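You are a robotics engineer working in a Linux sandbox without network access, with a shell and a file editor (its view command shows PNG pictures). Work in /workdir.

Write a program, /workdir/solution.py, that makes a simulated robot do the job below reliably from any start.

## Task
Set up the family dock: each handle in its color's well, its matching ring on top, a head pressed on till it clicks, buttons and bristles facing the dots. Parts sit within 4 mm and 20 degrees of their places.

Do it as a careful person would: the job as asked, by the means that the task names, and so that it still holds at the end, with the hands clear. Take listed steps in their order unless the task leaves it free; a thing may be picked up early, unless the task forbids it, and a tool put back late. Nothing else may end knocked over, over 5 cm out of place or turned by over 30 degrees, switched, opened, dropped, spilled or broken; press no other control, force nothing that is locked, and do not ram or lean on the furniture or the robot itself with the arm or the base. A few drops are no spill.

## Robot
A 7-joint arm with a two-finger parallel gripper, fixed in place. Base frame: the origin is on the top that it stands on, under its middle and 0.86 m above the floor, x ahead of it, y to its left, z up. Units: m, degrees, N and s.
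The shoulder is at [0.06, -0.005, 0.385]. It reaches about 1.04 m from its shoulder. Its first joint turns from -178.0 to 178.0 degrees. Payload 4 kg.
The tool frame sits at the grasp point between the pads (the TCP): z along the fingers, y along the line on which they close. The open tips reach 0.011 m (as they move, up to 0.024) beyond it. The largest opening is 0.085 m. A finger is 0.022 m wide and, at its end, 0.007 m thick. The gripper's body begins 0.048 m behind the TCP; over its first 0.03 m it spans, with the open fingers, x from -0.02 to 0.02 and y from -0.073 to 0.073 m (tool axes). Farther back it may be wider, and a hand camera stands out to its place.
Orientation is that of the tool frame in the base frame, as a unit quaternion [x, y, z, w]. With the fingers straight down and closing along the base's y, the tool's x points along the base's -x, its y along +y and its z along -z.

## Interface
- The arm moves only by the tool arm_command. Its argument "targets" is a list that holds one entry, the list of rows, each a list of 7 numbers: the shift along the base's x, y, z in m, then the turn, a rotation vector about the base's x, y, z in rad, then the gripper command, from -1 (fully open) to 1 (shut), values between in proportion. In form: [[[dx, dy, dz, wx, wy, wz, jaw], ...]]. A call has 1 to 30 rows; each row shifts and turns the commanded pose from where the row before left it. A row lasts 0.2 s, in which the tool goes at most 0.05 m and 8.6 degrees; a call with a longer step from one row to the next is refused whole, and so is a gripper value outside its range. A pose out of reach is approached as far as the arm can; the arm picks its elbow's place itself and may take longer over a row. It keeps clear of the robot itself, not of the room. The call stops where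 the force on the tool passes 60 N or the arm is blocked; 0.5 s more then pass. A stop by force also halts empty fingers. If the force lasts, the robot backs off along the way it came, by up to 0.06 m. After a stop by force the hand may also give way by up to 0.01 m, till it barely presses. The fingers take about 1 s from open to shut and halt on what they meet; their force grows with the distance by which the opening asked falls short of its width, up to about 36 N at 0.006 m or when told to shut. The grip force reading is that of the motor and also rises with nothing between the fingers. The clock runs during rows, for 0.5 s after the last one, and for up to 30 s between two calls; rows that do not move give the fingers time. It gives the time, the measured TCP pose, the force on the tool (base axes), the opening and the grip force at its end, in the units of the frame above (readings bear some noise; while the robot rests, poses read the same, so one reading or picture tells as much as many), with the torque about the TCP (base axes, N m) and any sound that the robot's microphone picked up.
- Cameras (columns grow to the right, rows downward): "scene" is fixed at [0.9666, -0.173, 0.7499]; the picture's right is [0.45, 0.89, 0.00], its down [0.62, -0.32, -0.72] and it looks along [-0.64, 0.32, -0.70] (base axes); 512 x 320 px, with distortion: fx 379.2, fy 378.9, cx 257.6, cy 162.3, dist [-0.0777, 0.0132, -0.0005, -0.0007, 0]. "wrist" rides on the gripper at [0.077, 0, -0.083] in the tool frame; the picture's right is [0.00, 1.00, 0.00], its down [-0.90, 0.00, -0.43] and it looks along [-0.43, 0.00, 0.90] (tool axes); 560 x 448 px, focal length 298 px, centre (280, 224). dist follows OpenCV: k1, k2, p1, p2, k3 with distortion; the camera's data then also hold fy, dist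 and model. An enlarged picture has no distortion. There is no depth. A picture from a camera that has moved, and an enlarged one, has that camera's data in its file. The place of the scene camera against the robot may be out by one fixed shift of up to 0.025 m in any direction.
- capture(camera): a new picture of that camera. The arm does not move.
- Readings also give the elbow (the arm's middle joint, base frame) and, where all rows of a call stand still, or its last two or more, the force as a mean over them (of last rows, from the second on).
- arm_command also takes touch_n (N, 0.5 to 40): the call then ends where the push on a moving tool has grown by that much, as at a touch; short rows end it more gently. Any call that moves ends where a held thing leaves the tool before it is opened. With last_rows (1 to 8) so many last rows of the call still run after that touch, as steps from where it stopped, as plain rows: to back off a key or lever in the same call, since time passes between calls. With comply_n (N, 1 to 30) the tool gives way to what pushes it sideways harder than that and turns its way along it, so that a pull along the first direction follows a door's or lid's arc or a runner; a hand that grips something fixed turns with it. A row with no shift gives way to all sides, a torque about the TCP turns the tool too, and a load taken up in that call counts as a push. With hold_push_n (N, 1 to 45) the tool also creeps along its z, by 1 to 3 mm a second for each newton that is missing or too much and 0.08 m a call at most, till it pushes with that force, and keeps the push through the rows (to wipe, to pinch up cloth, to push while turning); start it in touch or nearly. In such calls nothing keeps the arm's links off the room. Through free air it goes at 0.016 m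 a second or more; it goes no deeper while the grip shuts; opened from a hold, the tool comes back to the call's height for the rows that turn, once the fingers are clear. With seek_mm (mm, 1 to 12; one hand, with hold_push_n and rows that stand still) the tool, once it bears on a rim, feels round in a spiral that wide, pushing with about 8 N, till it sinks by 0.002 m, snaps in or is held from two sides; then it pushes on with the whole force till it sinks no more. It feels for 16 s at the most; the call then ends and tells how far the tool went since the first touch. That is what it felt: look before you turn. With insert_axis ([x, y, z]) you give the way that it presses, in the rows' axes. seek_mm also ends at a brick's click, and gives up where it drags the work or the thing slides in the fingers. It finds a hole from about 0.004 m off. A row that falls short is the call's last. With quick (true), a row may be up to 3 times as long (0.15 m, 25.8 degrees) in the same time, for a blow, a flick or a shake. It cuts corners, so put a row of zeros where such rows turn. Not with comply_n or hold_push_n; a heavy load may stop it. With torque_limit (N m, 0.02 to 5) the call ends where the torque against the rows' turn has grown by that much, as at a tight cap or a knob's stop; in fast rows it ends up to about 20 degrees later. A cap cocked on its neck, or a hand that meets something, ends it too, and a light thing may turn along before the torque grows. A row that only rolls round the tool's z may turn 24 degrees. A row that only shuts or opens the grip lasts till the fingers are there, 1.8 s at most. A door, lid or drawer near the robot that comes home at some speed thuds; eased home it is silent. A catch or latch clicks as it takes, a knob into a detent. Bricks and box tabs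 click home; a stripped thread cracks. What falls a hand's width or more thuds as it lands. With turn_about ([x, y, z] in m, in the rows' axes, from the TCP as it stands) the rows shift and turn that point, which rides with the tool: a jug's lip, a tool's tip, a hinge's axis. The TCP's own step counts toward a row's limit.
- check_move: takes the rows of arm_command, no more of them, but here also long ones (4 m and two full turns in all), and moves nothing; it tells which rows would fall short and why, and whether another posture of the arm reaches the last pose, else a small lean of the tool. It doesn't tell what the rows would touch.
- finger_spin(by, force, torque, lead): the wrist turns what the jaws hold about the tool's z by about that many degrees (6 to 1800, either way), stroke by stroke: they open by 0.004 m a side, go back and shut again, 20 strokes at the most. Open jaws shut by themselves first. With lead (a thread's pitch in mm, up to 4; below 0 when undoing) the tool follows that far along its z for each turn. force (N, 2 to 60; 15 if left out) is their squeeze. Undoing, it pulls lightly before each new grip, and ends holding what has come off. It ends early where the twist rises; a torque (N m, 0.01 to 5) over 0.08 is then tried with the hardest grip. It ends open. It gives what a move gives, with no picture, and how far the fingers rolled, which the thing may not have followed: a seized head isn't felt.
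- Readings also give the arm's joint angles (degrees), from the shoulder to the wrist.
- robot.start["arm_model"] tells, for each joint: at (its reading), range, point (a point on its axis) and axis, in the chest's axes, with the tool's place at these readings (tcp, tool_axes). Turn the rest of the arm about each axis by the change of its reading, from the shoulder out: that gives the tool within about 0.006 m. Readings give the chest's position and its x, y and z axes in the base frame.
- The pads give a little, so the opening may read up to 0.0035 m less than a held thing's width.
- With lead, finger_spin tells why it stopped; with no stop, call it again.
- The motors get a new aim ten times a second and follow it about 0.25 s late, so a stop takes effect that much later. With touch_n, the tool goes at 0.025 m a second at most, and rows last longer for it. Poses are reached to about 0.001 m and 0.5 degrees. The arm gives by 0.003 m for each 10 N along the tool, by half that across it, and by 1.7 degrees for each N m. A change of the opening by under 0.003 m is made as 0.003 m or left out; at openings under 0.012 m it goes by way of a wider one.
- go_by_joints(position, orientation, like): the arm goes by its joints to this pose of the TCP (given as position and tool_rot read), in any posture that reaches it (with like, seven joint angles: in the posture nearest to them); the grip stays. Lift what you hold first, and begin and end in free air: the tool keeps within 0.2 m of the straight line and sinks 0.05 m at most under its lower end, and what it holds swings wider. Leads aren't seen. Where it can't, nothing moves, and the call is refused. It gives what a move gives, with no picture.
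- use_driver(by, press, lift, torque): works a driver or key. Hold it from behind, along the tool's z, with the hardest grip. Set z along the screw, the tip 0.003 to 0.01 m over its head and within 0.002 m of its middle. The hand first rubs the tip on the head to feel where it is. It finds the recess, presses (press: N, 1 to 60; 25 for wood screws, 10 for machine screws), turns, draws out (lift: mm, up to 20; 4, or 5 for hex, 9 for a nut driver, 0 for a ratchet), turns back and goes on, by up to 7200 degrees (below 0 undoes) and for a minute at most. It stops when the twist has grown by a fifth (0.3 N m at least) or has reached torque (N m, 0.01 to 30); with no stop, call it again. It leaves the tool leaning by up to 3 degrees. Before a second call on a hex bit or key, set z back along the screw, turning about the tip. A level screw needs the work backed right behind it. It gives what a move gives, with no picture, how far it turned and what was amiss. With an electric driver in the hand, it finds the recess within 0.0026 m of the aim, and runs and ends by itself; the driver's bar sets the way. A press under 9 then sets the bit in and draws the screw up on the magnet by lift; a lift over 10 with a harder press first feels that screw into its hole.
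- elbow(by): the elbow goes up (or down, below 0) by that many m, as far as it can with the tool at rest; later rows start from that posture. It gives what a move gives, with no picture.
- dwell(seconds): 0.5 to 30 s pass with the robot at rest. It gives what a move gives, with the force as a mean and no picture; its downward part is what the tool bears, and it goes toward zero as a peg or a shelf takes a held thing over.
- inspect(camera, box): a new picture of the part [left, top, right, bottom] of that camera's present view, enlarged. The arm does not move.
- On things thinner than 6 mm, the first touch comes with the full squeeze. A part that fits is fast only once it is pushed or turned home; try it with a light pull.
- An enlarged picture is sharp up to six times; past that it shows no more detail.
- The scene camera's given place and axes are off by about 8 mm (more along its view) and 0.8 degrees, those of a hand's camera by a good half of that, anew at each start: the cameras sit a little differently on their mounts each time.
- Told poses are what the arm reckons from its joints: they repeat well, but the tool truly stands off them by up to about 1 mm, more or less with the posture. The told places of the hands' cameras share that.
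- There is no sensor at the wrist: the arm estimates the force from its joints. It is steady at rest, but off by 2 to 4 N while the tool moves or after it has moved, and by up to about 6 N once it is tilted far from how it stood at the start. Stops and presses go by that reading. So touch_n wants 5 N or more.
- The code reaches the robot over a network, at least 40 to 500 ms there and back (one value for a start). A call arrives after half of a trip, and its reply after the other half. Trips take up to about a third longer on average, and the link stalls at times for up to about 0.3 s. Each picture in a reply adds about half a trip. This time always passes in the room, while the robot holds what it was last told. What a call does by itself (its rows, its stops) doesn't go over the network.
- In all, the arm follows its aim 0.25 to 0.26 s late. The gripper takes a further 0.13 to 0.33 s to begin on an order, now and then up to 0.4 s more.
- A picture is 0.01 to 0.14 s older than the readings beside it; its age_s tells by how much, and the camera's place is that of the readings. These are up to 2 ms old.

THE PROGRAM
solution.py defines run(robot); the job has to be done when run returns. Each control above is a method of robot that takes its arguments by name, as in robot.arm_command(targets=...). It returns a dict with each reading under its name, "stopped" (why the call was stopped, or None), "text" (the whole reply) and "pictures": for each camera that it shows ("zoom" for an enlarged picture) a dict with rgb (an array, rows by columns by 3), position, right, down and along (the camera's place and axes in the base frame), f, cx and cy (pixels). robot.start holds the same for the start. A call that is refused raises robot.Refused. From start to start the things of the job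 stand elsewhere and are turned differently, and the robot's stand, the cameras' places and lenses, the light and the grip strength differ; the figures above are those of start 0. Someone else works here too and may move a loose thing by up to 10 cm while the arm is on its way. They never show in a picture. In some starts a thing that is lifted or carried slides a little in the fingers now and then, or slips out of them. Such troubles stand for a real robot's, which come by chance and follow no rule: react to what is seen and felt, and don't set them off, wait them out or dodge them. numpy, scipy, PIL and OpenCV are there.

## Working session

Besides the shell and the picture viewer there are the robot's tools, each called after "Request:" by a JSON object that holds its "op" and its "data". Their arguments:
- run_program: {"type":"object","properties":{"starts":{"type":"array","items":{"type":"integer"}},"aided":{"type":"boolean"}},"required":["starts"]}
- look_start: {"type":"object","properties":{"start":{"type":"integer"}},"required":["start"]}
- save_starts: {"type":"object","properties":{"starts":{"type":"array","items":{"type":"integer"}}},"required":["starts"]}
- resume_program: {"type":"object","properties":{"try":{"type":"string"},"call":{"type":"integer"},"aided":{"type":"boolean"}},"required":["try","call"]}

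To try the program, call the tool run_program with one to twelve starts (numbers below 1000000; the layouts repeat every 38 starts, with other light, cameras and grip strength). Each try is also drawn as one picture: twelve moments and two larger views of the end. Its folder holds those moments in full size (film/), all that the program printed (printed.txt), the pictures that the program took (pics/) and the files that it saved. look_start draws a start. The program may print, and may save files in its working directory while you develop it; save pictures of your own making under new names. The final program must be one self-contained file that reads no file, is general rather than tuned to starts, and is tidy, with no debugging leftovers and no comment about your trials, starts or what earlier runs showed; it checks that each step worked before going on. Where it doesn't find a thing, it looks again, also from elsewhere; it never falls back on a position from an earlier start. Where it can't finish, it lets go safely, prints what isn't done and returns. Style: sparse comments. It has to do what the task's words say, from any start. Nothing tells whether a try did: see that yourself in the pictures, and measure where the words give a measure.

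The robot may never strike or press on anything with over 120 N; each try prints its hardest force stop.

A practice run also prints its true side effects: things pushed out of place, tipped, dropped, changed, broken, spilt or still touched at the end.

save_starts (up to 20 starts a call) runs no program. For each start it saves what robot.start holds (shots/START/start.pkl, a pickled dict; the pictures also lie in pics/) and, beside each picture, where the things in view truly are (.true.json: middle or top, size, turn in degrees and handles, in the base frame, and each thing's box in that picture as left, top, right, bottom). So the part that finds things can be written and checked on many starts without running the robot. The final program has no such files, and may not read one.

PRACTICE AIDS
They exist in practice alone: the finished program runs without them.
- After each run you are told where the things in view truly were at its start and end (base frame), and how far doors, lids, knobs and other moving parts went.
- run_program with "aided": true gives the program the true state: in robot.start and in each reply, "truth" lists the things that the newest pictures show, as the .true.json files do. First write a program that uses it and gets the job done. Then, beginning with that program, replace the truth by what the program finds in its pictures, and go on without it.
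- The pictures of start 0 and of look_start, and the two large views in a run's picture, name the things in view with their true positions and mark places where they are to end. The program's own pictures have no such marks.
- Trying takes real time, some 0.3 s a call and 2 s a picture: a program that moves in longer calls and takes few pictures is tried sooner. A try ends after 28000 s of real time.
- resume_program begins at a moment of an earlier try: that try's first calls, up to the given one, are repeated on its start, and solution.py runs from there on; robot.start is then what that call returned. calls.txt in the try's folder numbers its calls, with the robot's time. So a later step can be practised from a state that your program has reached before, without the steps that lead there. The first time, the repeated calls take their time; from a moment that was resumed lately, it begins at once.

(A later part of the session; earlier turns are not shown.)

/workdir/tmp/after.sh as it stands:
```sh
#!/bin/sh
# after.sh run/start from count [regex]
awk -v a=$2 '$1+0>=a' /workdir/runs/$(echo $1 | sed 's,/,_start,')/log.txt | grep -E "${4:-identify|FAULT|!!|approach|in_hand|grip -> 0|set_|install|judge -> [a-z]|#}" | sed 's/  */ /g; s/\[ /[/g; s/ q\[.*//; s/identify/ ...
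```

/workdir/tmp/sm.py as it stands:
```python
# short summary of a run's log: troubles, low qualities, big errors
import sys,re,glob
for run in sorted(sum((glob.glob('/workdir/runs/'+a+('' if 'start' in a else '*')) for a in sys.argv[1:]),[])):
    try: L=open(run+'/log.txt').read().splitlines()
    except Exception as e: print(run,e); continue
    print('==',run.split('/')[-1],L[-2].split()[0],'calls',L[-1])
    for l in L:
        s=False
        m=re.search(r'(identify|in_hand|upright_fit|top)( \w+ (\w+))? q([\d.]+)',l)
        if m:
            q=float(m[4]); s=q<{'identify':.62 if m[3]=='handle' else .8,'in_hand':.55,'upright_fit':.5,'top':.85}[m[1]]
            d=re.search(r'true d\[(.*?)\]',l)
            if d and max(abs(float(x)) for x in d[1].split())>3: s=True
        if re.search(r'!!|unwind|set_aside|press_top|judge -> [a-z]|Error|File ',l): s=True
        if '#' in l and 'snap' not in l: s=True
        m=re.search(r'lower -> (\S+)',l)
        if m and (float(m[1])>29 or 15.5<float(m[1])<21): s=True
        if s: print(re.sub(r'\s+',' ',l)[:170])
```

Request:
{"op": "run_program", "data": {"starts": [6,11,14,17,18,19,20,28,30,32,34,37], "aided": true}}

```text
start 6: the program ran to its end; ended at 626 s after 356 calls; force stops 0; side effects: none; picture: runs/018_start6/film.png
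truly, at the start (base frame, m): pink brush handle middle [0.31, 0.2, 0.084], turned 0.0 degrees; pink marker ring middle [0.54, 0.14, 0.012], turned 31.0 degrees; blue brush handle middle [0.31, 0.295, 0.084], turned 0.0 degrees; blue marker ring middle [0.767, 0.31, 0.004], turned 170.0 degrees; green brush handle middle [0.245, 0.295, 0.084], turned 0.0 degrees; green marker ring middle [0.492, 0.134, 0.004], turned 150.0 degrees; purple brush handle middle [0.245, 0.2, 0.084], turned 0.0 degrees; purple marker ring middle [0.471, 0.195, 0.016], turned -19.0 degrees; new brush head middle [0.65, 0.178, 0.05], turned 0.0 degrees; new brush head middle [0.715, 0.178, 0.05], turned 0.0 degrees; new brush head middle [0.65, 0.322, 0.05], turned 0.0 degrees; new brush head middle [0.715, 0.322, 0.05], turned 0.0 degrees; charger switch middle [0.26, 0.465, 0.027], turned to -0.0 degrees (shut 0.0, open 50.0); shaker start key middle [0.435, 0.41, 0.035], slid to -0.0 (shut 0.0, open 0.003); shaker cradle middle [0.452, 0.455, 0.049], turned to -0.0 degrees (shut 0.0, open 8.0); family dock middle [0.48, 0.278, 0.028], turned 0.0 degrees
truly, at the end (base frame, m): pink brush handle middle [0.397, 0.286, 0.094], turned 0.0 degrees; pink marker ring middle [0.397, 0.286, 0.144], turned -69.0 degrees; blue brush handle middle [0.453, 0.286, 0.094], turned 7.0 degrees; blue marker ring middle [0.454, 0.287, 0.144], turned 128.0 degrees; green brush handle middle [0.509, 0.286, 0.094], turned 1.0 degrees; green marker ring middle [0.509, 0.286, 0.144], turned 17.0 degrees; purple brush handle middle [0.565, 0.286, 0.094], turned 1.0 degrees; purple marker ring middle [0.566, 0.287, 0.144], turned 20.0 degrees; new brush head middle [0.453, 0.284, 0.186], turned 7.0 degrees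; new brush head middle [0.397, 0.284, 0.186], turned 7.0 degrees; new brush head middle [0.565, 0.285, 0.186], turned -5.0 degrees; new brush head middle [0.508, 0.284, 0.186], turned -7.0 degrees; family dock middle [0.48, 0.279, 0.028], turned 0.0 degrees; toothbrush parts board middle [0.48, 0.245, 0.015], turned 0.0 degrees; brush washer key middle [0.62, 0.41, 0.038], slid to -0.0 (shut 0.0, open 0.003); shaker start key middle [0.435, 0.41, 0.035], slid to -0.0 (shut 0.0, open 0.003)
truly, parts that move: charger switch turns from 0 (shut) to 50 (open) degrees: -0 at the start, -0 to -0 on the way, -0 at the end; shaker start key slides from 0 (shut) to 3 (open) mm: -0 at the start, -0 to -0 on the way, -0 at the end; shaker cradle turns from 0 (shut) to 8 (open) degrees: -0 at the start, -0 to -0 on the way, -0 at the end; brush washer key slides from 0 (shut) to 3 (open) mm: -0 at the start, -0 to -0 on the way, -0 at the end; flosser switch turns from 0 (shut) to 50 (open) degrees: -0 at the start, -0 to -0 on the way, -0 at the end
Trouble: something is in the way at the pink ring
The dock is set up.

start 11: the program ran to its end; ended at 541 s after 341 calls; force stops 0; side effects: none; picture: runs/018_start11/film.png
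truly, at the start (base frame, m): pink brush handle middle [0.36, 0.15, 0.084], turned 0.0 degrees; pink marker ring middle [0.78, 0.174, 0.016], turned -19.0 degrees; blue brush handle middle [0.36, 0.245, 0.084], turned 0.0 degrees; blue marker ring middle [0.711, 0.227, 0.016], turned 56.0 degrees; green brush handle middle [0.295, 0.245, 0.084], turned 0.0 degrees; green marker ring middle [0.312, 0.089, 0.011], turned -128.0 degrees; purple brush handle middle [0.295, 0.15, 0.084], turned 0.0 degrees; purple marker ring middle [0.643, 0.082, 0.004], turned 23.0 degrees; new brush head middle [0.7, 0.127, 0.05], turned 0.0 degrees; new brush head middle [0.765, 0.127, 0.05], turned 0.0 degrees; new brush head middle [0.7, 0.271, 0.05], turned 0.0 degrees; new brush head middle [0.765, 0.271, 0.05], turned 0.0 degrees
truly, at the end (base frame, m): pink brush handle middle [0.447, 0.236, 0.094], turned 0.0 degrees; pink marker ring middle [0.448, 0.236, 0.144], turned 57.0 degrees; blue brush handle middle [0.503, 0.236, 0.094], turned 2.0 degrees; blue marker ring middle [0.504, 0.237, 0.144], turned -78.0 degrees; green brush handle middle [0.558, 0.234, 0.094], turned 1.0 degrees; green marker ring middle [0.559, 0.234, 0.144], turned -56.0 degrees; purple brush handle middle [0.615, 0.236, 0.094], turned 3.0 degrees; purple marker ring middle [0.616, 0.237, 0.144], turned -110.0 degrees; new brush head middle [0.504, 0.234, 0.186], turned 6.0 degrees; new brush head middle [0.447, 0.234, 0.186], turned 7.0 degrees; new brush head middle [0.615, 0.234, 0.186], turned 6.0 degrees; new brush head middle [0.558, 0.233, 0.186], turned -8.0 degrees; family dock middle [0.53, 0.228, 0.028], turned 0.0 degrees; toothbrush parts board middle [0.53, 0.195, 0.015], turned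 0.0 degrees; brush washer key middle [0.67, 0.36, 0.038], slid to -0.0 (shut 0.0, open 0.003); shaker start key middle [0.485, 0.36, 0.035], slid to -0.0 (shut 0.0, open 0.003)
truly, parts that move: shaker start key slides from 0 (shut) to 3 (open) mm: -0 at the start, -0 to -0 on the way, -0 at the end; shaker cradle turns from 0 (shut) to 8 (open) degrees: -0 at the start, -0 to -0 on the way, -0 at the end; brush washer key slides from 0 (shut) to 3 (open) mm: -0 at the start, -0 to -0 on the way, -0 at the end
The dock is set up.

start 14: the program ran to its end; ended at 461 s after 324 calls; force stops 0; side effects: none; picture: runs/018_start14/film.png
truly, at the start (base frame, m): pink brush handle middle [0.36, 0.15, 0.084], turned 0.0 degrees; pink marker ring middle [0.531, 0.112, 0.016], turned -146.0 degrees; blue brush handle middle [0.36, 0.245, 0.084], turned 0.0 degrees; blue marker ring middle [0.653, 0.131, 0.016], turned -171.0 degrees; green brush handle middle [0.295, 0.245, 0.084], turned 0.0 degrees; green marker ring middle [0.473, 0.126, 0.016], turned -128.0 degrees; purple brush handle middle [0.295, 0.15, 0.084], turned 0.0 degrees; purple marker ring middle [0.703, 0.216, 0.016], turned -156.0 degrees; new brush head middle [0.7, 0.127, 0.05], turned 0.0 degrees; new brush head middle [0.765, 0.127, 0.05], turned 0.0 degrees; new brush head middle [0.7, 0.271, 0.05], turned 0.0 degrees; new brush head middle [0.765, 0.271, 0.05], turned 0.0 degrees; brush washer plug middle [0.39, 0.626, 0.192], turned 0.0 degrees; battery charger plug middle [0.33, 0.626, 0.192], turned 0.0 degrees; shaker cradle middle [0.502, 0.405, 0.049], turned to -0.0 degrees (shut 0.0, open 8.0); shaker start key middle [0.485, 0.36, 0.035], slid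 to -0.0 (shut 0.0, open 0.003)
truly, at the end (base frame, m): pink brush handle middle [0.446, 0.235, 0.094], turned 4.0 degrees; pink marker ring middle [0.446, 0.236, 0.144], turned 158.0 degrees; blue brush handle middle [0.501, 0.235, 0.094], turned 5.0 degrees; blue marker ring middle [0.502, 0.235, 0.144], turned -5.0 degrees; green brush handle middle [0.558, 0.235, 0.094], turned 1.0 degrees; green marker ring middle [0.558, 0.235, 0.144], turned -158.0 degrees; purple brush handle middle [0.614, 0.235, 0.094], turned 3.0 degrees; purple marker ring middle [0.615, 0.235, 0.144], turned 54.0 degrees; new brush head middle [0.502, 0.233, 0.186], turned 8.0 degrees; new brush head middle [0.446, 0.234, 0.186], turned 6.0 degrees; new brush head middle [0.614, 0.233, 0.186], turned 7.0 degrees; new brush head middle [0.558, 0.233, 0.186], turned -6.0 degrees; family dock middle [0.53, 0.228, 0.028], turned 0.0 degrees; toothbrush parts board middle [0.53, 0.195, 0.015], turned 0.0 degrees; shaker start key middle [0.485, 0.36, 0.035], slid to -0.0 (shut 0.0, open 0.003); shaker cradle middle [0.502, 0.405, 0.049], turned to -0.0 degrees (shut 0.0, open 8.0)
truly, parts that move: shaker cradle turns from 0 (shut) to 8 (open) degrees: -0 at the start, -0 to -0 on the way, -0 at the end; shaker start key slides from 0 (shut) to 3 (open) mm: -0 at the start, -0 to -0 on the way, -0 at the end; nail lamp timer key slides from 0 (shut) to 3 (open) mm: -0 at the start, -0 to -0 on the way, -0 at the end; brush washer key slides from 0 (shut) to 3 (open) mm: -0 at the start, -0 to -0 on the way, -0 at the end
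The dock is set up.

start 17: the program ran to its end; ended at 637 s after 354 calls; force stops 0; side effects: none; picture: runs/018_start17/film.png
truly, at the start (base frame, m): pink brush handle middle [0.078, 0.361, 0.084], turned 45.0 degrees; pink marker ring middle [0.272, 0.51, 0.016], turned -84.0 degrees; blue brush handle middle [0.011, 0.428, 0.084], turned 45.0 degrees; blue marker ring middle [0.241, 0.427, 0.004], turned 76.0 degrees; green brush handle middle [-0.035, 0.382, 0.084], turned 45.0 degrees; green marker ring middle [0.027, 0.539, 0.004], turned -68.0 degrees; purple brush handle middle [0.032, 0.315, 0.084], turned 45.0 degrees; purple marker ring middle [0.058, 0.576, 0.004], turned 96.0 degrees; new brush head middle [0.334, 0.585, 0.05], turned 45.0 degrees; new brush head middle [0.38, 0.631, 0.05], turned 45.0 degrees; new brush head middle [0.232, 0.687, 0.05], turned 45.0 degrees; new brush head middle [0.278, 0.733, 0.05], turned 45.0 degrees; family dock middle [0.143, 0.536, 0.028], turned 45.0 degrees; toothbrush parts board middle [0.166, 0.513, 0.015], turned 45.0 degrees; shaker start key middle [0.018, 0.598, 0.035], slid to -0.0 (shut 0.0, open 0.003); shaker cradle middle [-0.002, 0.641, 0.049], turned to -0.0 degrees (shut 0.0, open 8.0)
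truly, at the end (base frame, m): pink brush handle middle [0.079, 0.481, 0.094], turned 49.0 degrees; pink marker ring middle [0.079, 0.481, 0.144], turned -52.0 degrees; blue brush handle middle [0.118, 0.521, 0.094], turned 50.0 degrees; blue marker ring middle [0.118, 0.522, 0.144], turned -54.0 degrees; green brush handle middle [0.158, 0.561, 0.094], turned 49.0 degrees; green marker ring middle [0.158, 0.562, 0.144], turned 69.0 degrees; purple brush handle middle [0.198, 0.6, 0.094], turned 48.0 degrees; purple marker ring middle [0.197, 0.6, 0.144], turned -32.0 degrees; new brush head middle [0.12, 0.52, 0.186], turned 52.0 degrees; new brush head middle [0.08, 0.48, 0.186], turned 52.0 degrees; new brush head middle [0.199, 0.599, 0.186], turned 52.0 degrees; new brush head middle [0.159, 0.561, 0.186], turned 61.0 degrees; family dock middle [0.143, 0.536, 0.028], turned 45.0 degrees; toothbrush parts board middle [0.166, 0.513, 0.015], turned 45.0 degrees; shaker cradle middle [-0.002, 0.641, 0.049], turned to -0.0 degrees (shut 0.0, open 8.0); brush washer key middle [0.148, 0.728, 0.038], slid to -0.0 (shut 0.0, open 0.003)
truly, parts that move: shaker start key slides from 0 (shut) to 3 (open) mm: -0 at the start, -0 to -0 on the way, -0 at the end; shaker cradle turns from 0 (shut) to 8 (open) degrees: -0 at the start, -0 to -0 on the way, -0 at the end; brush washer key slides from 0 (shut) to 3 (open) mm: -0 at the start, -0 to -0 on the way, -0 at the end; charger switch turns from 0 (shut) to 50 (open) degrees: -0 at the start, -0 to -0 on the way, -0 at the end; nail lamp timer key slides from 0 (shut) to 3 (open) mm: -0 at the start, -0 to -0 on the way, -0 at the end
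Trouble: the white head cannot be seated as it is held
The dock is set up.

start 18: the program ran to its end; ended at 437 s after 340 calls; force stops 0; side effects: none; picture: runs/018_start18/film.png
truly, at the start (base frame, m): pink brush handle middle [0.078, 0.361, 0.084], turned 45.0 degrees; pink marker ring middle [-0.089, 0.507, 0.004], turned 51.0 degrees; blue brush handle middle [0.011, 0.428, 0.084], turned 45.0 degrees; blue marker ring middle [0.326, 0.677, 0.016], turned 137.0 degrees; green brush handle middle [-0.035, 0.382, 0.084], turned 45.0 degrees; green marker ring middle [0.134, 0.438, 0.016], turned -123.0 degrees; purple brush handle middle [0.032, 0.315, 0.084], turned 45.0 degrees; purple marker ring middle [0.125, 0.31, 0.004], turned -53.0 degrees; new brush head middle [0.334, 0.585, 0.05], turned 45.0 degrees; new brush head middle [0.38, 0.631, 0.05], turned 45.0 degrees; new brush head middle [0.232, 0.687, 0.05], turned 45.0 degrees; new brush head middle [0.278, 0.733, 0.05], turned 45.0 degrees; nail lamp timer key middle [-0.273, 0.361, 0.086], slid to -0.0 (shut 0.0, open 0.003); charger switch middle [-0.145, 0.512, 0.027], turned to -0.0 degrees (shut 0.0, open 50.0); battery charger plug middle [-0.28, 0.676, 0.192], turned 45.0 degrees; nail lamp middle [-0.242, 0.369, 0.042], turned 45.0 degrees
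truly, at the end (base frame, m): pink brush handle middle [0.079, 0.482, 0.094], turned 46.0 degrees; pink marker ring middle [0.079, 0.482, 0.144], turned 96.0 degrees; blue brush handle middle [0.119, 0.521, 0.094], turned 49.0 degrees; blue marker ring middle [0.119, 0.522, 0.144], turned -154.0 degrees; green brush handle middle [0.158, 0.561, 0.094], turned 49.0 degrees; green marker ring middle [0.158, 0.562, 0.144], turned -69.0 degrees; purple brush handle middle [0.198, 0.6, 0.094], turned 51.0 degrees; purple marker ring middle [0.198, 0.601, 0.144], turned -6.0 degrees; new brush head middle [0.12, 0.52, 0.186], turned 53.0 degrees; new brush head middle [0.081, 0.481, 0.186], turned 53.0 degrees; new brush head middle [0.199, 0.599, 0.186], turned 52.0 degrees; new brush head middle [0.16, 0.56, 0.186], turned 41.0 degrees; family dock middle [0.143, 0.536, 0.028], turned 45.0 degrees; toothbrush parts board middle [0.166, 0.513, 0.015], turned 45.0 degrees; shaker cradle middle [-0.002, 0.641, 0.049], turned to -0.0 degrees (shut 0.0, open 8.0); brush washer key middle [0.148, 0.728, 0.038], slid to -0.0 (shut 0.0, open 0.003)
truly, parts that move: nail lamp timer key slides from 0 (shut) to 3 (open) mm: -0 at the start, -0 to -0 on the way, -0 at the end; charger switch turns from 0 (shut) to 50 (open) degrees: -0 at the start, -0 to -0 on the way, -0 at the end; shaker start key slides from 0 (shut) to 3 (open) mm: -0 at the start, -0 to -0 on the way, -0 at the end; shaker cradle turns from 0 (shut) to 8 (open) degrees: -0 at the start, -0 to -0 on the way, -0 at the end; brush washer key slides from 0 (shut) to 3 (open) mm: -0 at the start, -0 to -0 on the way, -0 at the end; soap drawer slides from 0 (shut) to 630 (open) mm: 0 at the start, 0 to 0 on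 the way, 0 at the end
A view was left out: the arm did not arrive (stopped in row 11: the arm was blocked (arm near the robot's body); the commanded pose is now the measured one)
A view was left out: the arm did not arrive (stopped in row 4: the arm was blocked (arm near the robot's body); the commanded pose is now the measured one)
A view was left out: the arm did not arrive (stopped in row 5: the arm was blocked (arm near the robot's body); the commanded pose is now the measured one)
A view was left out: the arm did not arrive (stopped in row 3: the arm was blocked (arm near the robot's body); the commanded pose is now the measured one)
The dock is set up.

start 19: the program ran to its end; ended at 531 s after 322 calls; force stops 0; side effects: none; picture: runs/018_start19/film.png
truly, at the start (base frame, m): pink brush handle middle [0.078, 0.361, 0.084], turned 45.0 degrees; pink marker ring middle [0.318, 0.625, 0.016], turned -89.0 degrees; blue brush handle middle [0.011, 0.428, 0.084], turned 45.0 degrees; blue marker ring middle [0.305, 0.679, 0.016], turned -47.0 degrees; green brush handle middle [-0.035, 0.382, 0.084], turned 45.0 degrees; green marker ring middle [0.212, 0.423, 0.016], turned 149.0 degrees; purple brush handle middle [0.032, 0.315, 0.084], turned 45.0 degrees; purple marker ring middle [0.012, 0.497, 0.016], turned -79.0 degrees; new brush head middle [0.334, 0.585, 0.05], turned 45.0 degrees; new brush head middle [0.38, 0.631, 0.05], turned 45.0 degrees; new brush head middle [0.232, 0.687, 0.05], turned 45.0 degrees; new brush head middle [0.278, 0.733, 0.05], turned 45.0 degrees; family dock middle [0.143, 0.536, 0.028], turned 45.0 degrees; toothbrush parts board middle [0.166, 0.513, 0.015], turned 45.0 degrees;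 shaker start key middle [0.018, 0.598, 0.035], slid to -0.0 (shut 0.0, open 0.003); shaker cradle middle [-0.002, 0.641, 0.049], turned to -0.0 degrees (shut 0.0, open 8.0)
truly, at the end (base frame, m): pink brush handle middle [0.079, 0.482, 0.094], turned 46.0 degrees; pink marker ring middle [0.079, 0.482, 0.144], turned 122.0 degrees; blue brush handle middle [0.119, 0.522, 0.094], turned 48.0 degrees; blue marker ring middle [0.119, 0.522, 0.144], turned 175.0 degrees; green brush handle middle [0.158, 0.56, 0.094], turned 47.0 degrees; green marker ring middle [0.158, 0.56, 0.144], turned -160.0 degrees; purple brush handle middle [0.197, 0.6, 0.094], turned 47.0 degrees; purple marker ring middle [0.197, 0.601, 0.144], turned 159.0 degrees; new brush head middle [0.12, 0.52, 0.186], turned 50.0 degrees; new brush head middle [0.081, 0.481, 0.186], turned 53.0 degrees; new brush head middle [0.199, 0.599, 0.186], turned 53.0 degrees; new brush head middle [0.159, 0.559, 0.186], turned 37.0 degrees; family dock middle [0.143, 0.536, 0.028], turned 45.0 degrees; toothbrush parts board middle [0.166, 0.513, 0.015], turned 45.0 degrees; shaker cradle middle [-0.002, 0.641, 0.049], turned to -0.0 degrees (shut 0.0, open 8.0); brush washer key middle [0.148, 0.728, 0.038], slid to -0.0 (shut 0.0, open 0.003)
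truly, parts that move: shaker start key slides from 0 (shut) to 3 (open) mm: -0 at the start, -0 to -0 on the way, -0 at the end; shaker cradle turns from 0 (shut) to 8 (open) degrees: -0 at the start, -0 to -0 on the way, -0 at the end; brush washer key slides from 0 (shut) to 3 (open) mm: -0 at the start, -0 to -0 on the way, -0 at the end; charger switch turns from 0 (shut) to 50 (open) degrees: -0 at the start, -0 to -0 on the way, -0 at the end; nail lamp timer key slides from 0 (shut) to 3 (open) mm: -0 at the start, -0 to -0 on the way, -0 at the end; soap drawer slides from 0 (shut) to 630 (open) mm: 0 at the start, 0 to 0 on the way, 0 at the end
The dock is set up.

start 20: the program ran to its end; ended at 476 s after 358 calls; force stops 0; side effects: none; picture: runs/018_start20/film.png
truly, at the start (base frame, m): pink brush handle middle [0.31, 0.2, 0.084], turned 0.0 degrees; pink marker ring middle [0.354, 0.13, 0.004], turned -9.0 degrees; blue brush handle middle [0.31, 0.295, 0.084], turned 0.0 degrees; blue marker ring middle [0.287, 0.366, 0.004], turned 28.0 degrees; green brush handle middle [0.245, 0.295, 0.084], turned 0.0 degrees; green marker ring middle [0.668, 0.266, 0.016], turned 56.0 degrees; purple brush handle middle [0.245, 0.2, 0.084], turned 0.0 degrees; purple marker ring middle [0.557, 0.356, 0.01], turned 172.0 degrees; new brush head middle [0.65, 0.178, 0.05], turned 0.0 degrees; new brush head middle [0.715, 0.178, 0.05], turned 0.0 degrees; new brush head middle [0.65, 0.322, 0.05], turned 0.0 degrees; new brush head middle [0.715, 0.322, 0.05], turned 0.0 degrees; nail lamp timer key middle [0.062, 0.448, 0.086], slid to -0.0 (shut 0.0, open 0.003); battery charger plug middle [0.28, 0.677, 0.192], turned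 0.0 degrees; nail lamp middle [0.09, 0.433, 0.042], turned 0.0 degrees; charger switch middle [0.26, 0.465, 0.027], turned to -0.0 degrees (shut 0.0, open 50.0)
truly, at the end (base frame, m): pink brush handle middle [0.396, 0.284, 0.094], turned 0.0 degrees; pink marker ring middle [0.396, 0.284, 0.144], turned -144.0 degrees; blue brush handle middle [0.452, 0.285, 0.094], turned 1.0 degrees; blue marker ring middle [0.452, 0.285, 0.144], turned -115.0 degrees; green brush handle middle [0.508, 0.285, 0.094], turned 4.0 degrees; green marker ring middle [0.508, 0.285, 0.144], turned 110.0 degrees; purple brush handle middle [0.564, 0.285, 0.094], turned 2.0 degrees; purple marker ring middle [0.565, 0.285, 0.144], turned -24.0 degrees; new brush head middle [0.452, 0.283, 0.186], turned 7.0 degrees; new brush head middle [0.396, 0.283, 0.186], turned 7.0 degrees; new brush head middle [0.565, 0.283, 0.186], turned 7.0 degrees; new brush head middle [0.508, 0.283, 0.186], turned -1.0 degrees; family dock middle [0.48, 0.278, 0.028], turned 0.0 degrees; toothbrush parts board middle [0.48, 0.245, 0.015], turned 0.0 degrees; shaker start key middle [0.435, 0.41, 0.035], slid to -0.0 (shut 0.0, open 0.003); shaker cradle middle [0.452, 0.455, 0.049], turned to -0.0 degrees (shut 0.0, open 8.0)
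truly, parts that move: nail lamp timer key slides from 0 (shut) to 3 (open) mm: -0 at the start, -0 to -0 on the way, -0 at the end; charger switch turns from 0 (shut) to 50 (open) degrees: -0 at the start, -0 to -0 on the way, -0 at the end; shaker start key slides from 0 (shut) to 3 (open) mm: -0 at the start, -0 to -0 on the way, -0 at the end; shaker cradle turns from 0 (shut) to 8 (open) degrees: -0 at the start, -0 to -0 on the way, -0 at the end; brush washer key slides from 0 (shut) to 3 (open) mm: -0 at the start, -0 to -0 on the way, -0 at the end
Trouble: the hand cannot get at the purple ring
The dock is set up.

start 28: the program ran to its end; ended at 458 s after 343 calls; force stops 0; side effects: none; picture: runs/018_start28/film.png
truly, at the start (base frame, m): pink brush handle middle [0.31, 0.2, 0.084], turned 0.0 degrees; pink marker ring middle [0.554, 0.132, 0.004], turned -74.0 degrees; blue brush handle middle [0.31, 0.295, 0.084], turned 0.0 degrees; blue marker ring middle [0.512, 0.208, 0.016], turned -92.0 degrees; green brush handle middle [0.245, 0.295, 0.084], turned 0.0 degrees; green marker ring middle [0.276, 0.139, 0.011], turned 173.0 degrees; purple brush handle middle [0.245, 0.2, 0.084], turned 0.0 degrees; purple marker ring middle [0.25, 0.344, 0.016], turned 6.0 degrees; new brush head middle [0.65, 0.178, 0.05], turned 0.0 degrees; new brush head middle [0.715, 0.178, 0.05], turned 0.0 degrees; new brush head middle [0.65, 0.322, 0.05], turned 0.0 degrees; new brush head middle [0.715, 0.322, 0.05], turned 0.0 degrees; battery charger plug middle [0.28, 0.677, 0.192], turned 0.0 degrees; nail lamp timer key middle [0.062, 0.448, 0.086], slid to -0.0 (shut 0.0, open 0.003); charger switch middle [0.26, 0.465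, 0.027], turned to -0.0 degrees (shut 0.0, open 50.0); brush washer plug middle [0.34, 0.677, 0.192], turned 0.0 degrees
truly, at the end (base frame, m): pink brush handle middle [0.397, 0.286, 0.094], turned 3.0 degrees; pink marker ring middle [0.397, 0.286, 0.144], turned 159.0 degrees; blue brush handle middle [0.452, 0.286, 0.094], turned 1.0 degrees; blue marker ring middle [0.453, 0.286, 0.144], turned -47.0 degrees; green brush handle middle [0.509, 0.285, 0.094], turned -1.0 degrees; green marker ring middle [0.51, 0.285, 0.144], turned 103.0 degrees; purple brush handle middle [0.564, 0.286, 0.094], turned 5.0 degrees; purple marker ring middle [0.564, 0.286, 0.144], turned -128.0 degrees; new brush head middle [0.453, 0.284, 0.186], turned 7.0 degrees; new brush head middle [0.397, 0.284, 0.186], turned 6.0 degrees; new brush head middle [0.564, 0.284, 0.186], turned 8.0 degrees; new brush head middle [0.509, 0.283, 0.186], turned -7.0 degrees; family dock middle [0.48, 0.278, 0.028], turned 0.0 degrees; toothbrush parts board middle [0.48, 0.245, 0.015], turned 0.0 degrees; shaker cradle middle [0.452, 0.455, 0.049], turned to -0.0 degrees (shut 0.0, open 8.0); brush washer key middle [0.62, 0.41, 0.038], slid to -0.0 (shut 0.0, open 0.003)
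truly, parts that move: nail lamp timer key slides from 0 (shut) to 3 (open) mm: -0 at the start, -0 to -0 on the way, -0 at the end; charger switch turns from 0 (shut) to 50 (open) degrees: -0 at the start, -0 to -0 on the way, -0 at the end; shaker start key slides from 0 (shut) to 3 (open) mm: -0 at the start, -0 to -0 on the way, -0 at the end; shaker cradle turns from 0 (shut) to 8 (open) degrees: -0 at the start, -0 to -0 on the way, -0 at the end; brush washer key slides from 0 (shut) to 3 (open) mm: -0 at the start, -0 to -0 on the way, -0 at the end
The dock is set up.

start 30: the program ran to its end; ended at 578 s after 363 calls; force stops 0; side effects: none; picture: runs/018_start30/film.png
truly, at the start (base frame, m): pink brush handle middle [0.113, 0.325, 0.084], turned 45.0 degrees; pink marker ring middle [0.426, 0.538, 0.004], turned -156.0 degrees; blue brush handle middle [0.046, 0.392, 0.084], turned 45.0 degrees; blue marker ring middle [0.127, 0.535, 0.016], turned 51.0 degrees; green brush handle middle [0.0, 0.346, 0.084], turned 45.0 degrees; green marker ring middle [0.216, 0.387, 0.016], turned 23.0 degrees; purple brush handle middle [0.067, 0.279, 0.084], turned 45.0 degrees; purple marker ring middle [-0.008, 0.284, 0.004], turned -168.0 degrees; new brush head middle [0.37, 0.55, 0.05], turned 45.0 degrees; new brush head middle [0.416, 0.596, 0.05], turned 45.0 degrees; new brush head middle [0.268, 0.651, 0.05], turned 45.0 degrees; new brush head middle [0.314, 0.697, 0.05], turned 45.0 degrees; shaker start key middle [0.053, 0.562, 0.035], slid to -0.0 (shut 0.0, open 0.003); shaker cradle middle [0.033, 0.606, 0.049], turned to -0.0 degrees (shut 0.0, open 8.0); charger switch middle [-0.109, 0.477, 0.027], turned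 to -0.0 degrees (shut 0.0, open 50.0); battery charger middle [-0.101, 0.525, 0.024], turned 45.0 degrees
truly, at the end (base frame, m): pink brush handle middle [0.114, 0.447, 0.094], turned 53.0 degrees; pink marker ring middle [0.115, 0.447, 0.144], turned -103.0 degrees; blue brush handle middle [0.154, 0.487, 0.094], turned 51.0 degrees; blue marker ring middle [0.154, 0.488, 0.144], turned -95.0 degrees; green brush handle middle [0.193, 0.527, 0.094], turned 45.0 degrees; green marker ring middle [0.193, 0.527, 0.144], turned -27.0 degrees; purple brush handle middle [0.232, 0.566, 0.094], turned 52.0 degrees; purple marker ring middle [0.232, 0.567, 0.144], turned 79.0 degrees; new brush head middle [0.155, 0.486, 0.186], turned 52.0 degrees; new brush head middle [0.116, 0.446, 0.186], turned 49.0 degrees; new brush head middle [0.234, 0.565, 0.186], turned 53.0 degrees; new brush head middle [0.194, 0.525, 0.186], turned 39.0 degrees; family dock middle [0.178, 0.501, 0.028], turned 45.0 degrees; toothbrush parts board middle [0.202, 0.478, 0.015], turned 45.0 degrees; brush washer key middle [0.184, 0.693, 0.038], slid to -0.0 (shut 0.0, open 0.003); shaker start key middle [0.053, 0.562, 0.035], slid to -0.0 (shut 0.0, open 0.003)
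truly, parts that move: shaker start key slides from 0 (shut) to 3 (open) mm: -0 at the start, -0 to -0 on the way, -0 at the end; shaker cradle turns from 0 (shut) to 8 (open) degrees: -0 at the start, -0 to -0 on the way, -0 at the end; charger switch turns from 0 (shut) to 50 (open) degrees: -0 at the start, -0 to -0 on the way, -0 at the end; brush washer key slides from 0 (shut) to 3 (open) mm: -0 at the start, -0 to -0 on the way, -0 at the end; nail lamp timer key slides from 0 (shut) to 3 (open) mm: -0 at the start, -0 to -0 on the way, -0 at the end
Trouble: the purple ring does not sit right in the fingers
The dock is set up.

start 32: the program ran to its end; ended at 964 s after 592 calls; force stops 0; side effects: none; picture: runs/018_start32/film.png
truly, at the start (base frame, m): pink brush handle middle [0.31, 0.2, 0.084], turned 0.0 degrees; pink marker ring middle [0.272, 0.14, 0.012], turned 179.0 degrees; blue brush handle middle [0.31, 0.295, 0.084], turned 0.0 degrees; blue marker ring middle [0.355, 0.146, 0.016], turned 135.0 degrees; green brush handle middle [0.245, 0.295, 0.084], turned 0.0 degrees; green marker ring middle [0.581, 0.358, 0.004], turned -80.0 degrees; purple brush handle middle [0.245, 0.2, 0.084], turned 0.0 degrees; purple marker ring middle [0.634, 0.278, 0.016], turned -139.0 degrees; new brush head middle [0.65, 0.178, 0.05], turned 0.0 degrees; new brush head middle [0.715, 0.178, 0.05], turned 0.0 degrees; new brush head middle [0.65, 0.322, 0.05], turned 0.0 degrees; new brush head middle [0.715, 0.322, 0.05], turned 0.0 degrees; nail lamp timer key middle [0.062, 0.448, 0.086], slid to -0.0 (shut 0.0, open 0.003); nail lamp middle [0.09, 0.433, 0.042], turned 0.0 degrees; charger switch middle [0.26, 0.465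, 0.027], turned to -0.0 degrees (shut 0.0, open 50.0); battery charger plug middle [0.28, 0.677, 0.192], turned 0.0 degrees
truly, at the end (base frame, m): pink brush handle middle [0.397, 0.286, 0.094], turned 12.0 degrees; pink marker ring middle [0.272, 0.14, 0.012], turned 179.0 degrees; blue brush handle middle [0.452, 0.284, 0.094], turned 2.0 degrees; blue marker ring middle [0.453, 0.284, 0.144], turned -55.0 degrees; green brush handle middle [0.508, 0.286, 0.094], turned 2.0 degrees; green marker ring middle [0.509, 0.286, 0.144], turned -72.0 degrees; purple brush handle middle [0.563, 0.286, 0.094], turned -2.0 degrees; purple marker ring middle [0.564, 0.286, 0.144], turned -120.0 degrees; new brush head middle [0.453, 0.283, 0.186], turned 7.0 degrees; new brush head middle [0.715, 0.178, 0.05], turned 0.0 degrees; new brush head middle [0.563, 0.284, 0.186], turned -3.0 degrees; new brush head middle [0.508, 0.284, 0.186], turned -9.0 degrees; family dock middle [0.48, 0.278, 0.028], turned 0.0 degrees; toothbrush parts board middle [0.48, 0.245, 0.015], turned 0.0 degrees; brush washer key middle [0.62, 0.41, 0.038], slid to -0.0 (shut 0.0, open 0.003); shaker start key middle [0.435, 0.41, 0.035], slid to -0.0 (shut 0.0, open 0.003)
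truly, parts that move: nail lamp timer key slides from 0 (shut) to 3 (open) mm: -0 at the start, -0 to -0 on the way, -0 at the end; charger switch turns from 0 (shut) to 50 (open) degrees: -0 at the start, -0 to -0 on the way, -0 at the end; shaker cradle turns from 0 (shut) to 8 (open) degrees: -0 at the start, -0 to -0 on the way, -0 at the end; shaker start key slides from 0 (shut) to 3 (open) mm: -0 at the start, -0 to -0 on the way, -0 at the end; brush washer key slides from 0 (shut) to 3 (open) mm: -0 at the start, -0 to -0 on the way, -0 at the end
Trouble: the hand cannot get at the pink ring
Trouble: the hand cannot get at the purple ring
Trouble: the hand cannot get at the pink ring
Trouble: the hand cannot get at the purple ring
Trouble: the hand cannot get at the pink ring
Trouble: the hand cannot get at the purple ring
Trouble: the hand cannot get at the pink ring
Trouble: the purple ring is no longer where it was
Trouble: the hand cannot get at the pink ring
Trouble: the purple ring does not sit right in the fingers
Trouble: the hand cannot get at the pink ring
Trouble: the hand cannot get at the purple ring
Trouble: the hand cannot get at the pink ring
Trouble: the hand cannot get at the purple ring
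Trouble: the hand cannot get at the pink ring
Trouble: the purple ring does not sit right in the fingers
Trouble: the hand cannot get at the pink ring
Trouble: the purple ring does not sit right in the fingers
Trouble: the hand cannot get at the pink ring
Trouble: the hand cannot get at the pink ring
Trouble: the hand cannot get at the pink ring
Trouble: the hand cannot get at the pink ring
Trouble: the hand cannot get at the pink ring
Not done: the pink ring is not in its seat; the white head is not in its seat

start 34: the program ran to its end; ended at 466 s after 330 calls; force stops 0; side effects: none; picture: runs/018_start34/film.png
truly, at the start (base frame, m): pink brush handle middle [0.078, 0.361, 0.084], turned 45.0 degrees; pink marker ring middle [0.337, 0.721, 0.016], turned -59.0 degrees; blue brush handle middle [0.011, 0.428, 0.084], turned 45.0 degrees; blue marker ring middle [0.331, 0.656, 0.016], turned 44.0 degrees; green brush handle middle [-0.035, 0.382, 0.084], turned 45.0 degrees; green marker ring middle [0.292, 0.48, 0.004], turned 138.0 degrees; purple brush handle middle [0.032, 0.315, 0.084], turned 45.0 degrees; purple marker ring middle [0.175, 0.657, 0.016], turned 26.0 degrees; new brush head middle [0.334, 0.585, 0.05], turned 45.0 degrees; new brush head middle [0.38, 0.631, 0.05], turned 45.0 degrees; new brush head middle [0.232, 0.687, 0.05], turned 45.0 degrees; new brush head middle [0.278, 0.733, 0.05], turned 45.0 degrees; shaker start key middle [0.018, 0.598, 0.035], slid to -0.0 (shut 0.0, open 0.003); shaker cradle middle [-0.002, 0.641, 0.049], turned to -0.0 degrees (shut 0.0, open 8.0); charger switch middle [-0.145, 0.512, 0.027], turned to -0.0 degrees (shut 0.0, open 50.0); family dock middle [0.143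, 0.536, 0.028], turned 45.0 degrees
truly, at the end (base frame, m): pink brush handle middle [0.078, 0.482, 0.094], turned 51.0 degrees; pink marker ring middle [0.078, 0.482, 0.144], turned -175.0 degrees; blue brush handle middle [0.118, 0.521, 0.094], turned 51.0 degrees; blue marker ring middle [0.118, 0.521, 0.144], turned 120.0 degrees; green brush handle middle [0.158, 0.56, 0.094], turned 49.0 degrees; green marker ring middle [0.158, 0.56, 0.144], turned 2.0 degrees; purple brush handle middle [0.198, 0.6, 0.094], turned 51.0 degrees; purple marker ring middle [0.198, 0.601, 0.144], turned 58.0 degrees; new brush head middle [0.119, 0.52, 0.186], turned 50.0 degrees; new brush head middle [0.08, 0.481, 0.186], turned 51.0 degrees; new brush head middle [0.199, 0.599, 0.186], turned 52.0 degrees; new brush head middle [0.159, 0.559, 0.186], turned 37.0 degrees; family dock middle [0.143, 0.536, 0.028], turned 45.0 degrees; toothbrush parts board middle [0.166, 0.513, 0.015], turned 45.0 degrees; brush washer key middle [0.148, 0.728, 0.038], slid to -0.0 (shut 0.0, open 0.003); shaker start key middle [0.018, 0.598, 0.035], slid to -0.0 (shut 0.0, open 0.003)
truly, parts that move: shaker start key slides from 0 (shut) to 3 (open) mm: -0 at the start, -0 to -0 on the way, -0 at the end; shaker cradle turns from 0 (shut) to 8 (open) degrees: -0 at the start, -0 to -0 on the way, -0 at the end; charger switch turns from 0 (shut) to 50 (open) degrees: -0 at the start, -0 to -0 on the way, -0 at the end; brush washer key slides from 0 (shut) to 3 (open) mm: -0 at the start, -0 to -0 on the way, -0 at the end; flosser switch turns from 0 (shut) to 50 (open) degrees: -0 at the start, -0 to -0 on the way, -0 at the end
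The dock is set up.

start 37: the program ran to its end; ended at 460 s after 316 calls; force stops 0; side effects: none; picture: runs/018_start37/film.png
truly, at the start (base frame, m): pink brush handle middle [0.36, 0.15, 0.084], turned 0.0 degrees; pink marker ring middle [0.495, 0.161, 0.016], turned -167.0 degrees; blue brush handle middle [0.36, 0.245, 0.084], turned 0.0 degrees; blue marker ring middle [0.57, 0.084, 0.004], turned 21.0 degrees; green brush handle middle [0.295, 0.245, 0.084], turned 0.0 degrees; green marker ring middle [0.624, 0.16, 0.016], turned 10.0 degrees; purple brush handle middle [0.295, 0.15, 0.084], turned 0.0 degrees; purple marker ring middle [0.482, 0.308, 0.004], turned 33.0 degrees; new brush head middle [0.7, 0.128, 0.05], turned 0.0 degrees; new brush head middle [0.765, 0.128, 0.05], turned 0.0 degrees; new brush head middle [0.7, 0.272, 0.05], turned 0.0 degrees; new brush head middle [0.765, 0.272, 0.05], turned 0.0 degrees; battery charger plug middle [0.33, 0.627, 0.192], turned 0.0 degrees; charger switch middle [0.31, 0.415, 0.027], turned to -0.0 degrees (shut 0.0, open 50.0); brush washer plug middle [0.39, 0.627, 0.192], turned 0.0 degrees; nail lamp timer key middle [0.112, 0.398, 0.086], slid to -0.0 (shut 0.0, open 0.003)
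truly, at the end (base frame, m): pink brush handle middle [0.446, 0.234, 0.094], turned 15.0 degrees; pink marker ring middle [0.446, 0.235, 0.144], turned -119.0 degrees; blue brush handle middle [0.502, 0.236, 0.094], turned 7.0 degrees; blue marker ring middle [0.502, 0.236, 0.144], turned -106.0 degrees; green brush handle middle [0.559, 0.235, 0.094], turned -3.0 degrees; green marker ring middle [0.559, 0.235, 0.144], turned 5.0 degrees; purple brush handle middle [0.615, 0.235, 0.094], turned 1.0 degrees; purple marker ring middle [0.615, 0.235, 0.144], turned -101.0 degrees; new brush head middle [0.502, 0.234, 0.186], turned 8.0 degrees; new brush head middle [0.446, 0.233, 0.186], turned 7.0 degrees; new brush head middle [0.615, 0.233, 0.186], turned 8.0 degrees; new brush head middle [0.558, 0.234, 0.186], turned -7.0 degrees; family dock middle [0.53, 0.228, 0.028], turned 0.0 degrees; toothbrush parts board middle [0.53, 0.195, 0.015], turned 0.0 degrees; brush washer key middle [0.67, 0.36, 0.038], slid to -0.0 (shut 0.0, open 0.003); shaker start key middle [0.485, 0.36, 0.035], slid to -0.0 (shut 0.0, open 0.003)
truly, parts that move: charger switch turns from 0 (shut) to 50 (open) degrees: -0 at the start, -0 to -0 on the way, -0 at the end; nail lamp timer key slides from 0 (shut) to 3 (open) mm: -0 at the start, -0 to -0 on the way, -0 at the end; shaker start key slides from 0 (shut) to 3 (open) mm: -0 at the start, -0 to -0 on the way, -0 at the end; shaker cradle turns from 0 (shut) to 8 (open) degrees: -0 at the start, -0 to -0 on the way, -0 at the end; brush washer key slides from 0 (shut) to 3 (open) mm: -0 at the start, -0 to -0 on the way, -0 at the end
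The dock is set up.
```

```bash
cd /workdir; python3 tmp/sm.py 018_start6 018_start17 018_start18 018_start20 018_start30 018_start37 | cut -c1-150
```

```text
== 018_start17 354 calls cpu 46
32 identify white head q0.45 c[ 73.8 -73.9 49.5] t0 y0 | true d[96.5 7.2 -0.6] t0 y0
33 identify white head q0.46 c[-89.4 73. 8.1] t90 y94 | true d[259.5 4.6 40.8] t0 y0
37 set_aside green ring
68 lower -> 17.4 side [-0. 0.1] F[ 0.1 -0.5 -1. ] w24.1
86 lower -> 18.3 side [-0.1 0.9] F[2. 0.4 0.4] w24.1
122 lower -> 18.3 side [0.5 0.7] F[ 3.9 1.4 -1. ] w23.5
234 !! Trouble the white head cannot be seated as it is held
330 upright_fit blue handle q0.93 d[-0.4 0.8 2.4] c[-27.9 40.6 96.4] t0 y-0 | true d[-0.2 0.5 -3.5] t0 y5
342 judge -> does not show its face
348 judge -> does not show its face
== 018_start18 340 calls cpu 35
2 # stopped in row 11: the arm was blocked (arm near the robot's body); the commanded pose is [1.0, 2.5, -0.2]
4 # stopped in row 4: the arm was blocked (arm near the robot's body); the commanded pose is n [1.8, 3.2, -0.8]
6 # stopped in row 5: the arm was blocked (arm near the robot's body); the commanded pose is n [0.6, 2.8, -0.1]
8 # stopped in row 3: the arm was blocked (arm near the robot's body); the commanded pose is n [0.4, 2.8, -0.7]
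38 identify pink ring q0.00 none
39 identify pink ring q0.20 c[-88.4 8.8 33.6] t83 y55 | true d[-97. 167.7 -29.3] t0 y6
40 identify pink ring q0.00 none
44 identify white head q0.00 none
47 identify white head q0.34 c[-177.4 -70.5 36.7] t80 y-84 | true d[347. 4.2 13.6] t0 y0
328 judge -> does not show its face
334 judge -> does not show its face
== 018_start20 358 calls cpu 43
32 identify white head q0.36 c[86.3 69.4 19.9] t90 y-97 | true d[82.8 8.5 30.7] t0 y0
33 identify white head q0.50 c[-178.7 75. 32.2] t70 y-90 | true d[347.8 2.9 18.5] t0 y0
34 identify white head q0.26 c[108.3 5. 81.5] t0 y-0 | true d[ 61.6 -71. -30.8] t0 y0
41 identify white head q0.58 c[78.3 59.4 50.3] t94 y-97 | true d[90.8 18.6 0.4] t0 y0
42 identify white head q0.25 c[132. 7.6 20.3] t90 y10 | true d[37.2 70.3 30.4] t0 y0
43 identify white head q0.58 c[-126.2 -110.5 59.5] t0 y0 | true d[296.1 44.4 -8.8] t0 y0
47 identify white head q0.26 c[-188.2 76.9 28.1] t77 y-92 | true d[357.4 1. 22.6] t0 y0
48 identify white head q0.08 c[ -86.2 -112.3 49.5] t0 y0 | true d[256.1 46.2 1.2] t0 y0
49 set_aside purple ring
194 identify purple ring q0.64 c[ 55.2 -156.5 8.1] t23 y119 | true d[-2.1 -0.1 -3.4] t180 y-108
194 !! Trouble the hand cannot get at the purple ring
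198 upright_fit purple ring q0.15 d[ 0.7 -0.9 -0.1] c[ 84.7 39.1 143.9] t0 y-0 | true d[ -31.6 -195.7 -139.2] t180 y-108
343 judge -> does not show its face
349 judge -> does not show its face
== 018_start30 363 calls cpu 40
31 identify purple ring q0.49 c[-284.5 11.9 4. ] t0 y-0 | true d[-0.5 -0.5 -0.7] t0 y147
32 identify purple ring q0.26 c[89.2 18.9 23.4] t53 y83 | true d[-374.1 -7.5 -20.1] t0 y147
41 set_aside blue ring
190 !! Trouble the purple ring does not sit right in the fingers
197 upright_fit purple ring q0.21 d[ 0.3 -0.8 -0. ] c[ 83.6 39.2 144. ] t1 y-0 | true d[-418.1 8.7 -140.7] t0 y152
204 identify purple ring q0.77 c[-334.8 48. 4. ] t0 y-0 | true d[ 0.3 -0. -0.7] t0 y152
290 lower -> 19.1 side [ 0.5 -0.2] F[-0.8 1.8 -0.3] w15.2
313 lower -> 31.1 side [0.1 1.3] F[1.2 1.9 0.6] w15.6
314 lower -> 30.8 side [0.1 1.1] F[0. 1.6 0.4] w15.6
317 lower -> 31.0 side [-0.1 0.6] F[-0.6 1.3 0.5] w15.6
351 judge -> does not show its face
360 judge -> does not show its face
== 018_start37 316 calls cpu 38
24 identify pink handle q0.13 c[-26.9 -32.6 84. ] t0 y0 | true d[-143.2 -11.8 -0. ] t0 y-0
301 judge -> does not show its face
313 judge -> does not show its face
== 018_start6 356 calls cpu 48
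27 identify purple handle q0.14 c[ -3.6 -49.4 72. ] t0 y-0 | true d[-231.5 3.8 11.6] t0 y-0
33 identify white head q1.00 c[233.8 -65.7 49.5] t0 y0 | true d[ 1. -3.5 0.1] t0 y-0
34 identify white head q1.00 c[169.2 -65.8 49.5] t0 y0 | true d[ 0.6 -3.3 0.1] t0 y-0
35 identify white head q1.00 c[233.8 77.9 49.5] t0 y0 | true d[ 1.4 -3.2 0.1] t0 y-0
104 lower -> 33.1 side [0.1 0.2] F[-3.9 0.8 0.4] w24.2
109 set_aside pink ring
114 !! Trouble something is in the way at the pink ring
126 top q0.79 c[-27.7 40.6 94. ] t0 y0 | true d[-0.2 -0.7 -0.4] t0 y2
169 set_aside pink ring
283 upright_fit white head q0.97 d[0.8 0.3 0.1] c[-26.8 40.3 185.6] t1 y0 | true d[-0.4 -3.1 0. ] t0 y7
297 lower -> 31.3 side [0.9 0.3] F[-2.7 1.6 2.9] w15.2
298 lower -> 31.3 side [0.8 0.5] F[-0.7 1.2 1.1] w15.2
301 lower -> 31.0 side [0.5 0. ] F[-2. 0.7 3. ] w15.2
302 lower -> 31.0 side [0.1 0.3] F[-4.2 0.7 1.4] w15.2
305 lower -> 31.1 side [1. 0.4] F[-3.2 1.8 2.9] w15.2
306 lower -> 31.1 side [0.3 0.2] F[-1.9 0.3 1.8] w15.2
323 upright_fit white head q0.98 d[ 0.2 0.6 -0.4] c[-83.4 40.7 185.1] t1 y0 | true d[-0. -3.4 0.5] t0 y7
338 upright_fit purple handle q0.89 d[ 1.3 2. -0.1] c[85.7 42.3 93.9] t0 y-0 | true d[-0.9 -3.9 -0.2] t0 y1
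341 judge -> does not show its face
344 upright_fit white head q1.00 d[0.4 0.3 0.2] c[-83.4 40.6 185.7] t1 y-0 | true d[ 0.2 -3.3 -0.1] t0 y7
347 upright_fit white head q0.99 d[0.5 0.2 0.4] c[-27.4 40.2 185.9] t0 y0 | true d[ 0.2 -3.3 -0.3] t0 y7
350 upright_fit white head q1.00 d[0.5 0.1 0.2] c[ 28.6 40. 185.7] t0 y0 | true d[-0.8 -3.4 -0. ] t0 y-7
353 judge -> does not show its face
```

```bash
cd /workdir; tmp/after.sh 018/32 0 70 "identify p[a-z]* ring|!!|approach.*|set_aside|grip -> 0|#" | grep -v -E "^$" | head -60
```

```text
28 id pink ring q0.99 c[-209.7 -105.7 11.6] t58 y0  d[1.1 2.3 -2.2] t58 y178
31 id purple ring q0.96 c[152.4 32.4 16. ] t0 y0  d[2.5 -1.9 -2.6] t0 y-140
36 set_aside green ring
39 approach -> cost 12 yaw -90 lean 0 open 32.0 at [3. 0. 22.5]
42 grip -> 0 w21.8
55 approach -> cost 1 yaw -47 lean 0 open 40.0 at [0. 0. 41.1]
58 grip -> 0 w24.1
73 approach -> cost 4 yaw -47 lean 0 open 40.0 at [0. 0. 41.1]
76 grip -> 0 w24.1
91 approach -> cost 4 yaw -49 lean 0 open 40.0 at [0. -0. 41.1]
94 grip -> 0 w24.1
115 approach -> cost 9 yaw 45 lean 8 open 40.0 at [5.4 0. 40.8]
118 grip -> 0 w24.1
133 set_aside pink ring
133 !! Trouble the hand cannot get at the pink ring
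144 id pink ring q0.93 c[-208.9 -104.8 11.5] t56 y-1  d[-0. 3.1 -2.1] t57 y178
147 approach -> cost 2 yaw 150 lean 0 open 32.0 at [0. 0. 22.5]
150 grip -> 0 w21.5
166 approach -> cost 2 yaw 30 lean 0 open 32.0 at [0. -0. 22.5]
169 grip -> 0 w20.7
184 id purple ring q0.65 c[149.1 28. 8.1] t23 y120  d[5.4 2.7 5.3] t0 y-140
184 !! Trouble the hand cannot get at the purple ring
192 id purple ring q0.98 c[153.2 31. 16. ] t0 y-0  d[1.3 -0.3 -2.6] t0 y-140
192 set_aside pink ring
196 id pink ring q0.97 c[-209.4 -103.5 11.6] t57 y-2  d[0.5 0.2 -2.2] t57 y178
196 !! Trouble the hand cannot get at the pink ring
205 id pink ring q0.99 c[-209.4 -103.4 11.6] t57 y0  d[0.4 0.2 -2.2] t57 y178
208 id purple ring q0.66 c[149.1 28.2 8.1] t24 y120  d[5.5 2.5 5.3] t0 y-140
208 !! Trouble the hand cannot get at the purple ring
216 id purple ring q0.98 c[153.1 30.7 16. ] t0 y-0  d[1.5 0.1 -2.6] t0 y-140
216 set_aside pink ring
216 !! Trouble the hand cannot get at the pink ring
231 id pink ring q0.99 c[-210.3 -106. 11.6] t57 y0  d[1.3 2.8 -2.2] t57 y178
234 id purple ring q0.67 c[149.1 28. 8.1] t23 y120  d[5.4 2.8 5.3] t0 y-140
234 !! Trouble the hand cannot get at the purple ring
242 id purple ring q0.99 c[153.2 30.6 16. ] t0 y-0  d[1.4 0.1 -2.6] t0 y-140
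242 set_aside pink ring
246 id pink ring q0.99 c[-209.3 -103.6 11.6] t57 y0  d[0.3 0.4 -2.2] t57 y178
246 !! Trouble the hand cannot get at the pink ring
255 id pink ring q0.99 c[-209.5 -103.7 11.6] t57 y0  d[0.5 0.4 -2.2] t57 y178
258 id purple ring q0.60 c[149.8 26.3 8.3] t25 y148  d[4.7 4.4 5.1] t0 y-140
258 !! Trouble the purple ring is no longer where it was
266 id purple ring q0.98 c[153.4 30.6 16. ] t0 y-0  d[1.1 0.1 -2.6] t0 y-140
266 set_aside pink ring
266 !! Trouble the hand cannot get at the pink ring
281 id pink ring q1.00 c[-210.4 -106.2 11.6] t57 y0  d[1.4 3. -2.2] t57 y178
284 id purple ring q0.99 c[154.1 31.2 16. ] t0 y-0  d[0.4 -0.5 -2.6] t0 y-140
284 approach -> cost 14 yaw -60 lean 0 open 32.0 at [-6. -0. 22.5]
287 grip -> 0 w0.0
287 !! Trouble the purple ring does not sit right in the fingers
288 grip -> 0 w0.0
298 id purple ring q0.98 c[153.9 31.4 16. ] t0 y-0  d[0.6 0.4 -2.6] t0 y-137
298 set_aside pink ring
302 id pink ring q0.92 c[-209.3 -103.1 11.6] t58 y0  d[0.3 -0.1 -2.2] t57 y178
302 !! Trouble the hand cannot get at the pink ring
311 id pink ring q0.99 c[-209.6 -103.5 11.6] t57 y-0  d[0.6 0.3 -2.2] t57 y178
314 id purple ring q0.66 c[149.9 28.5 8.2] t24 y120  d[4.7 3.3 5.2] t0 y-137
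314 !! Trouble the hand cannot get at the purple ring
322 id purple ring q0.99 c[153.6 31. 16. ] t0 y-0  d[0.9 0.8 -2.6] t0 y-137
322 set_aside pink ring
```

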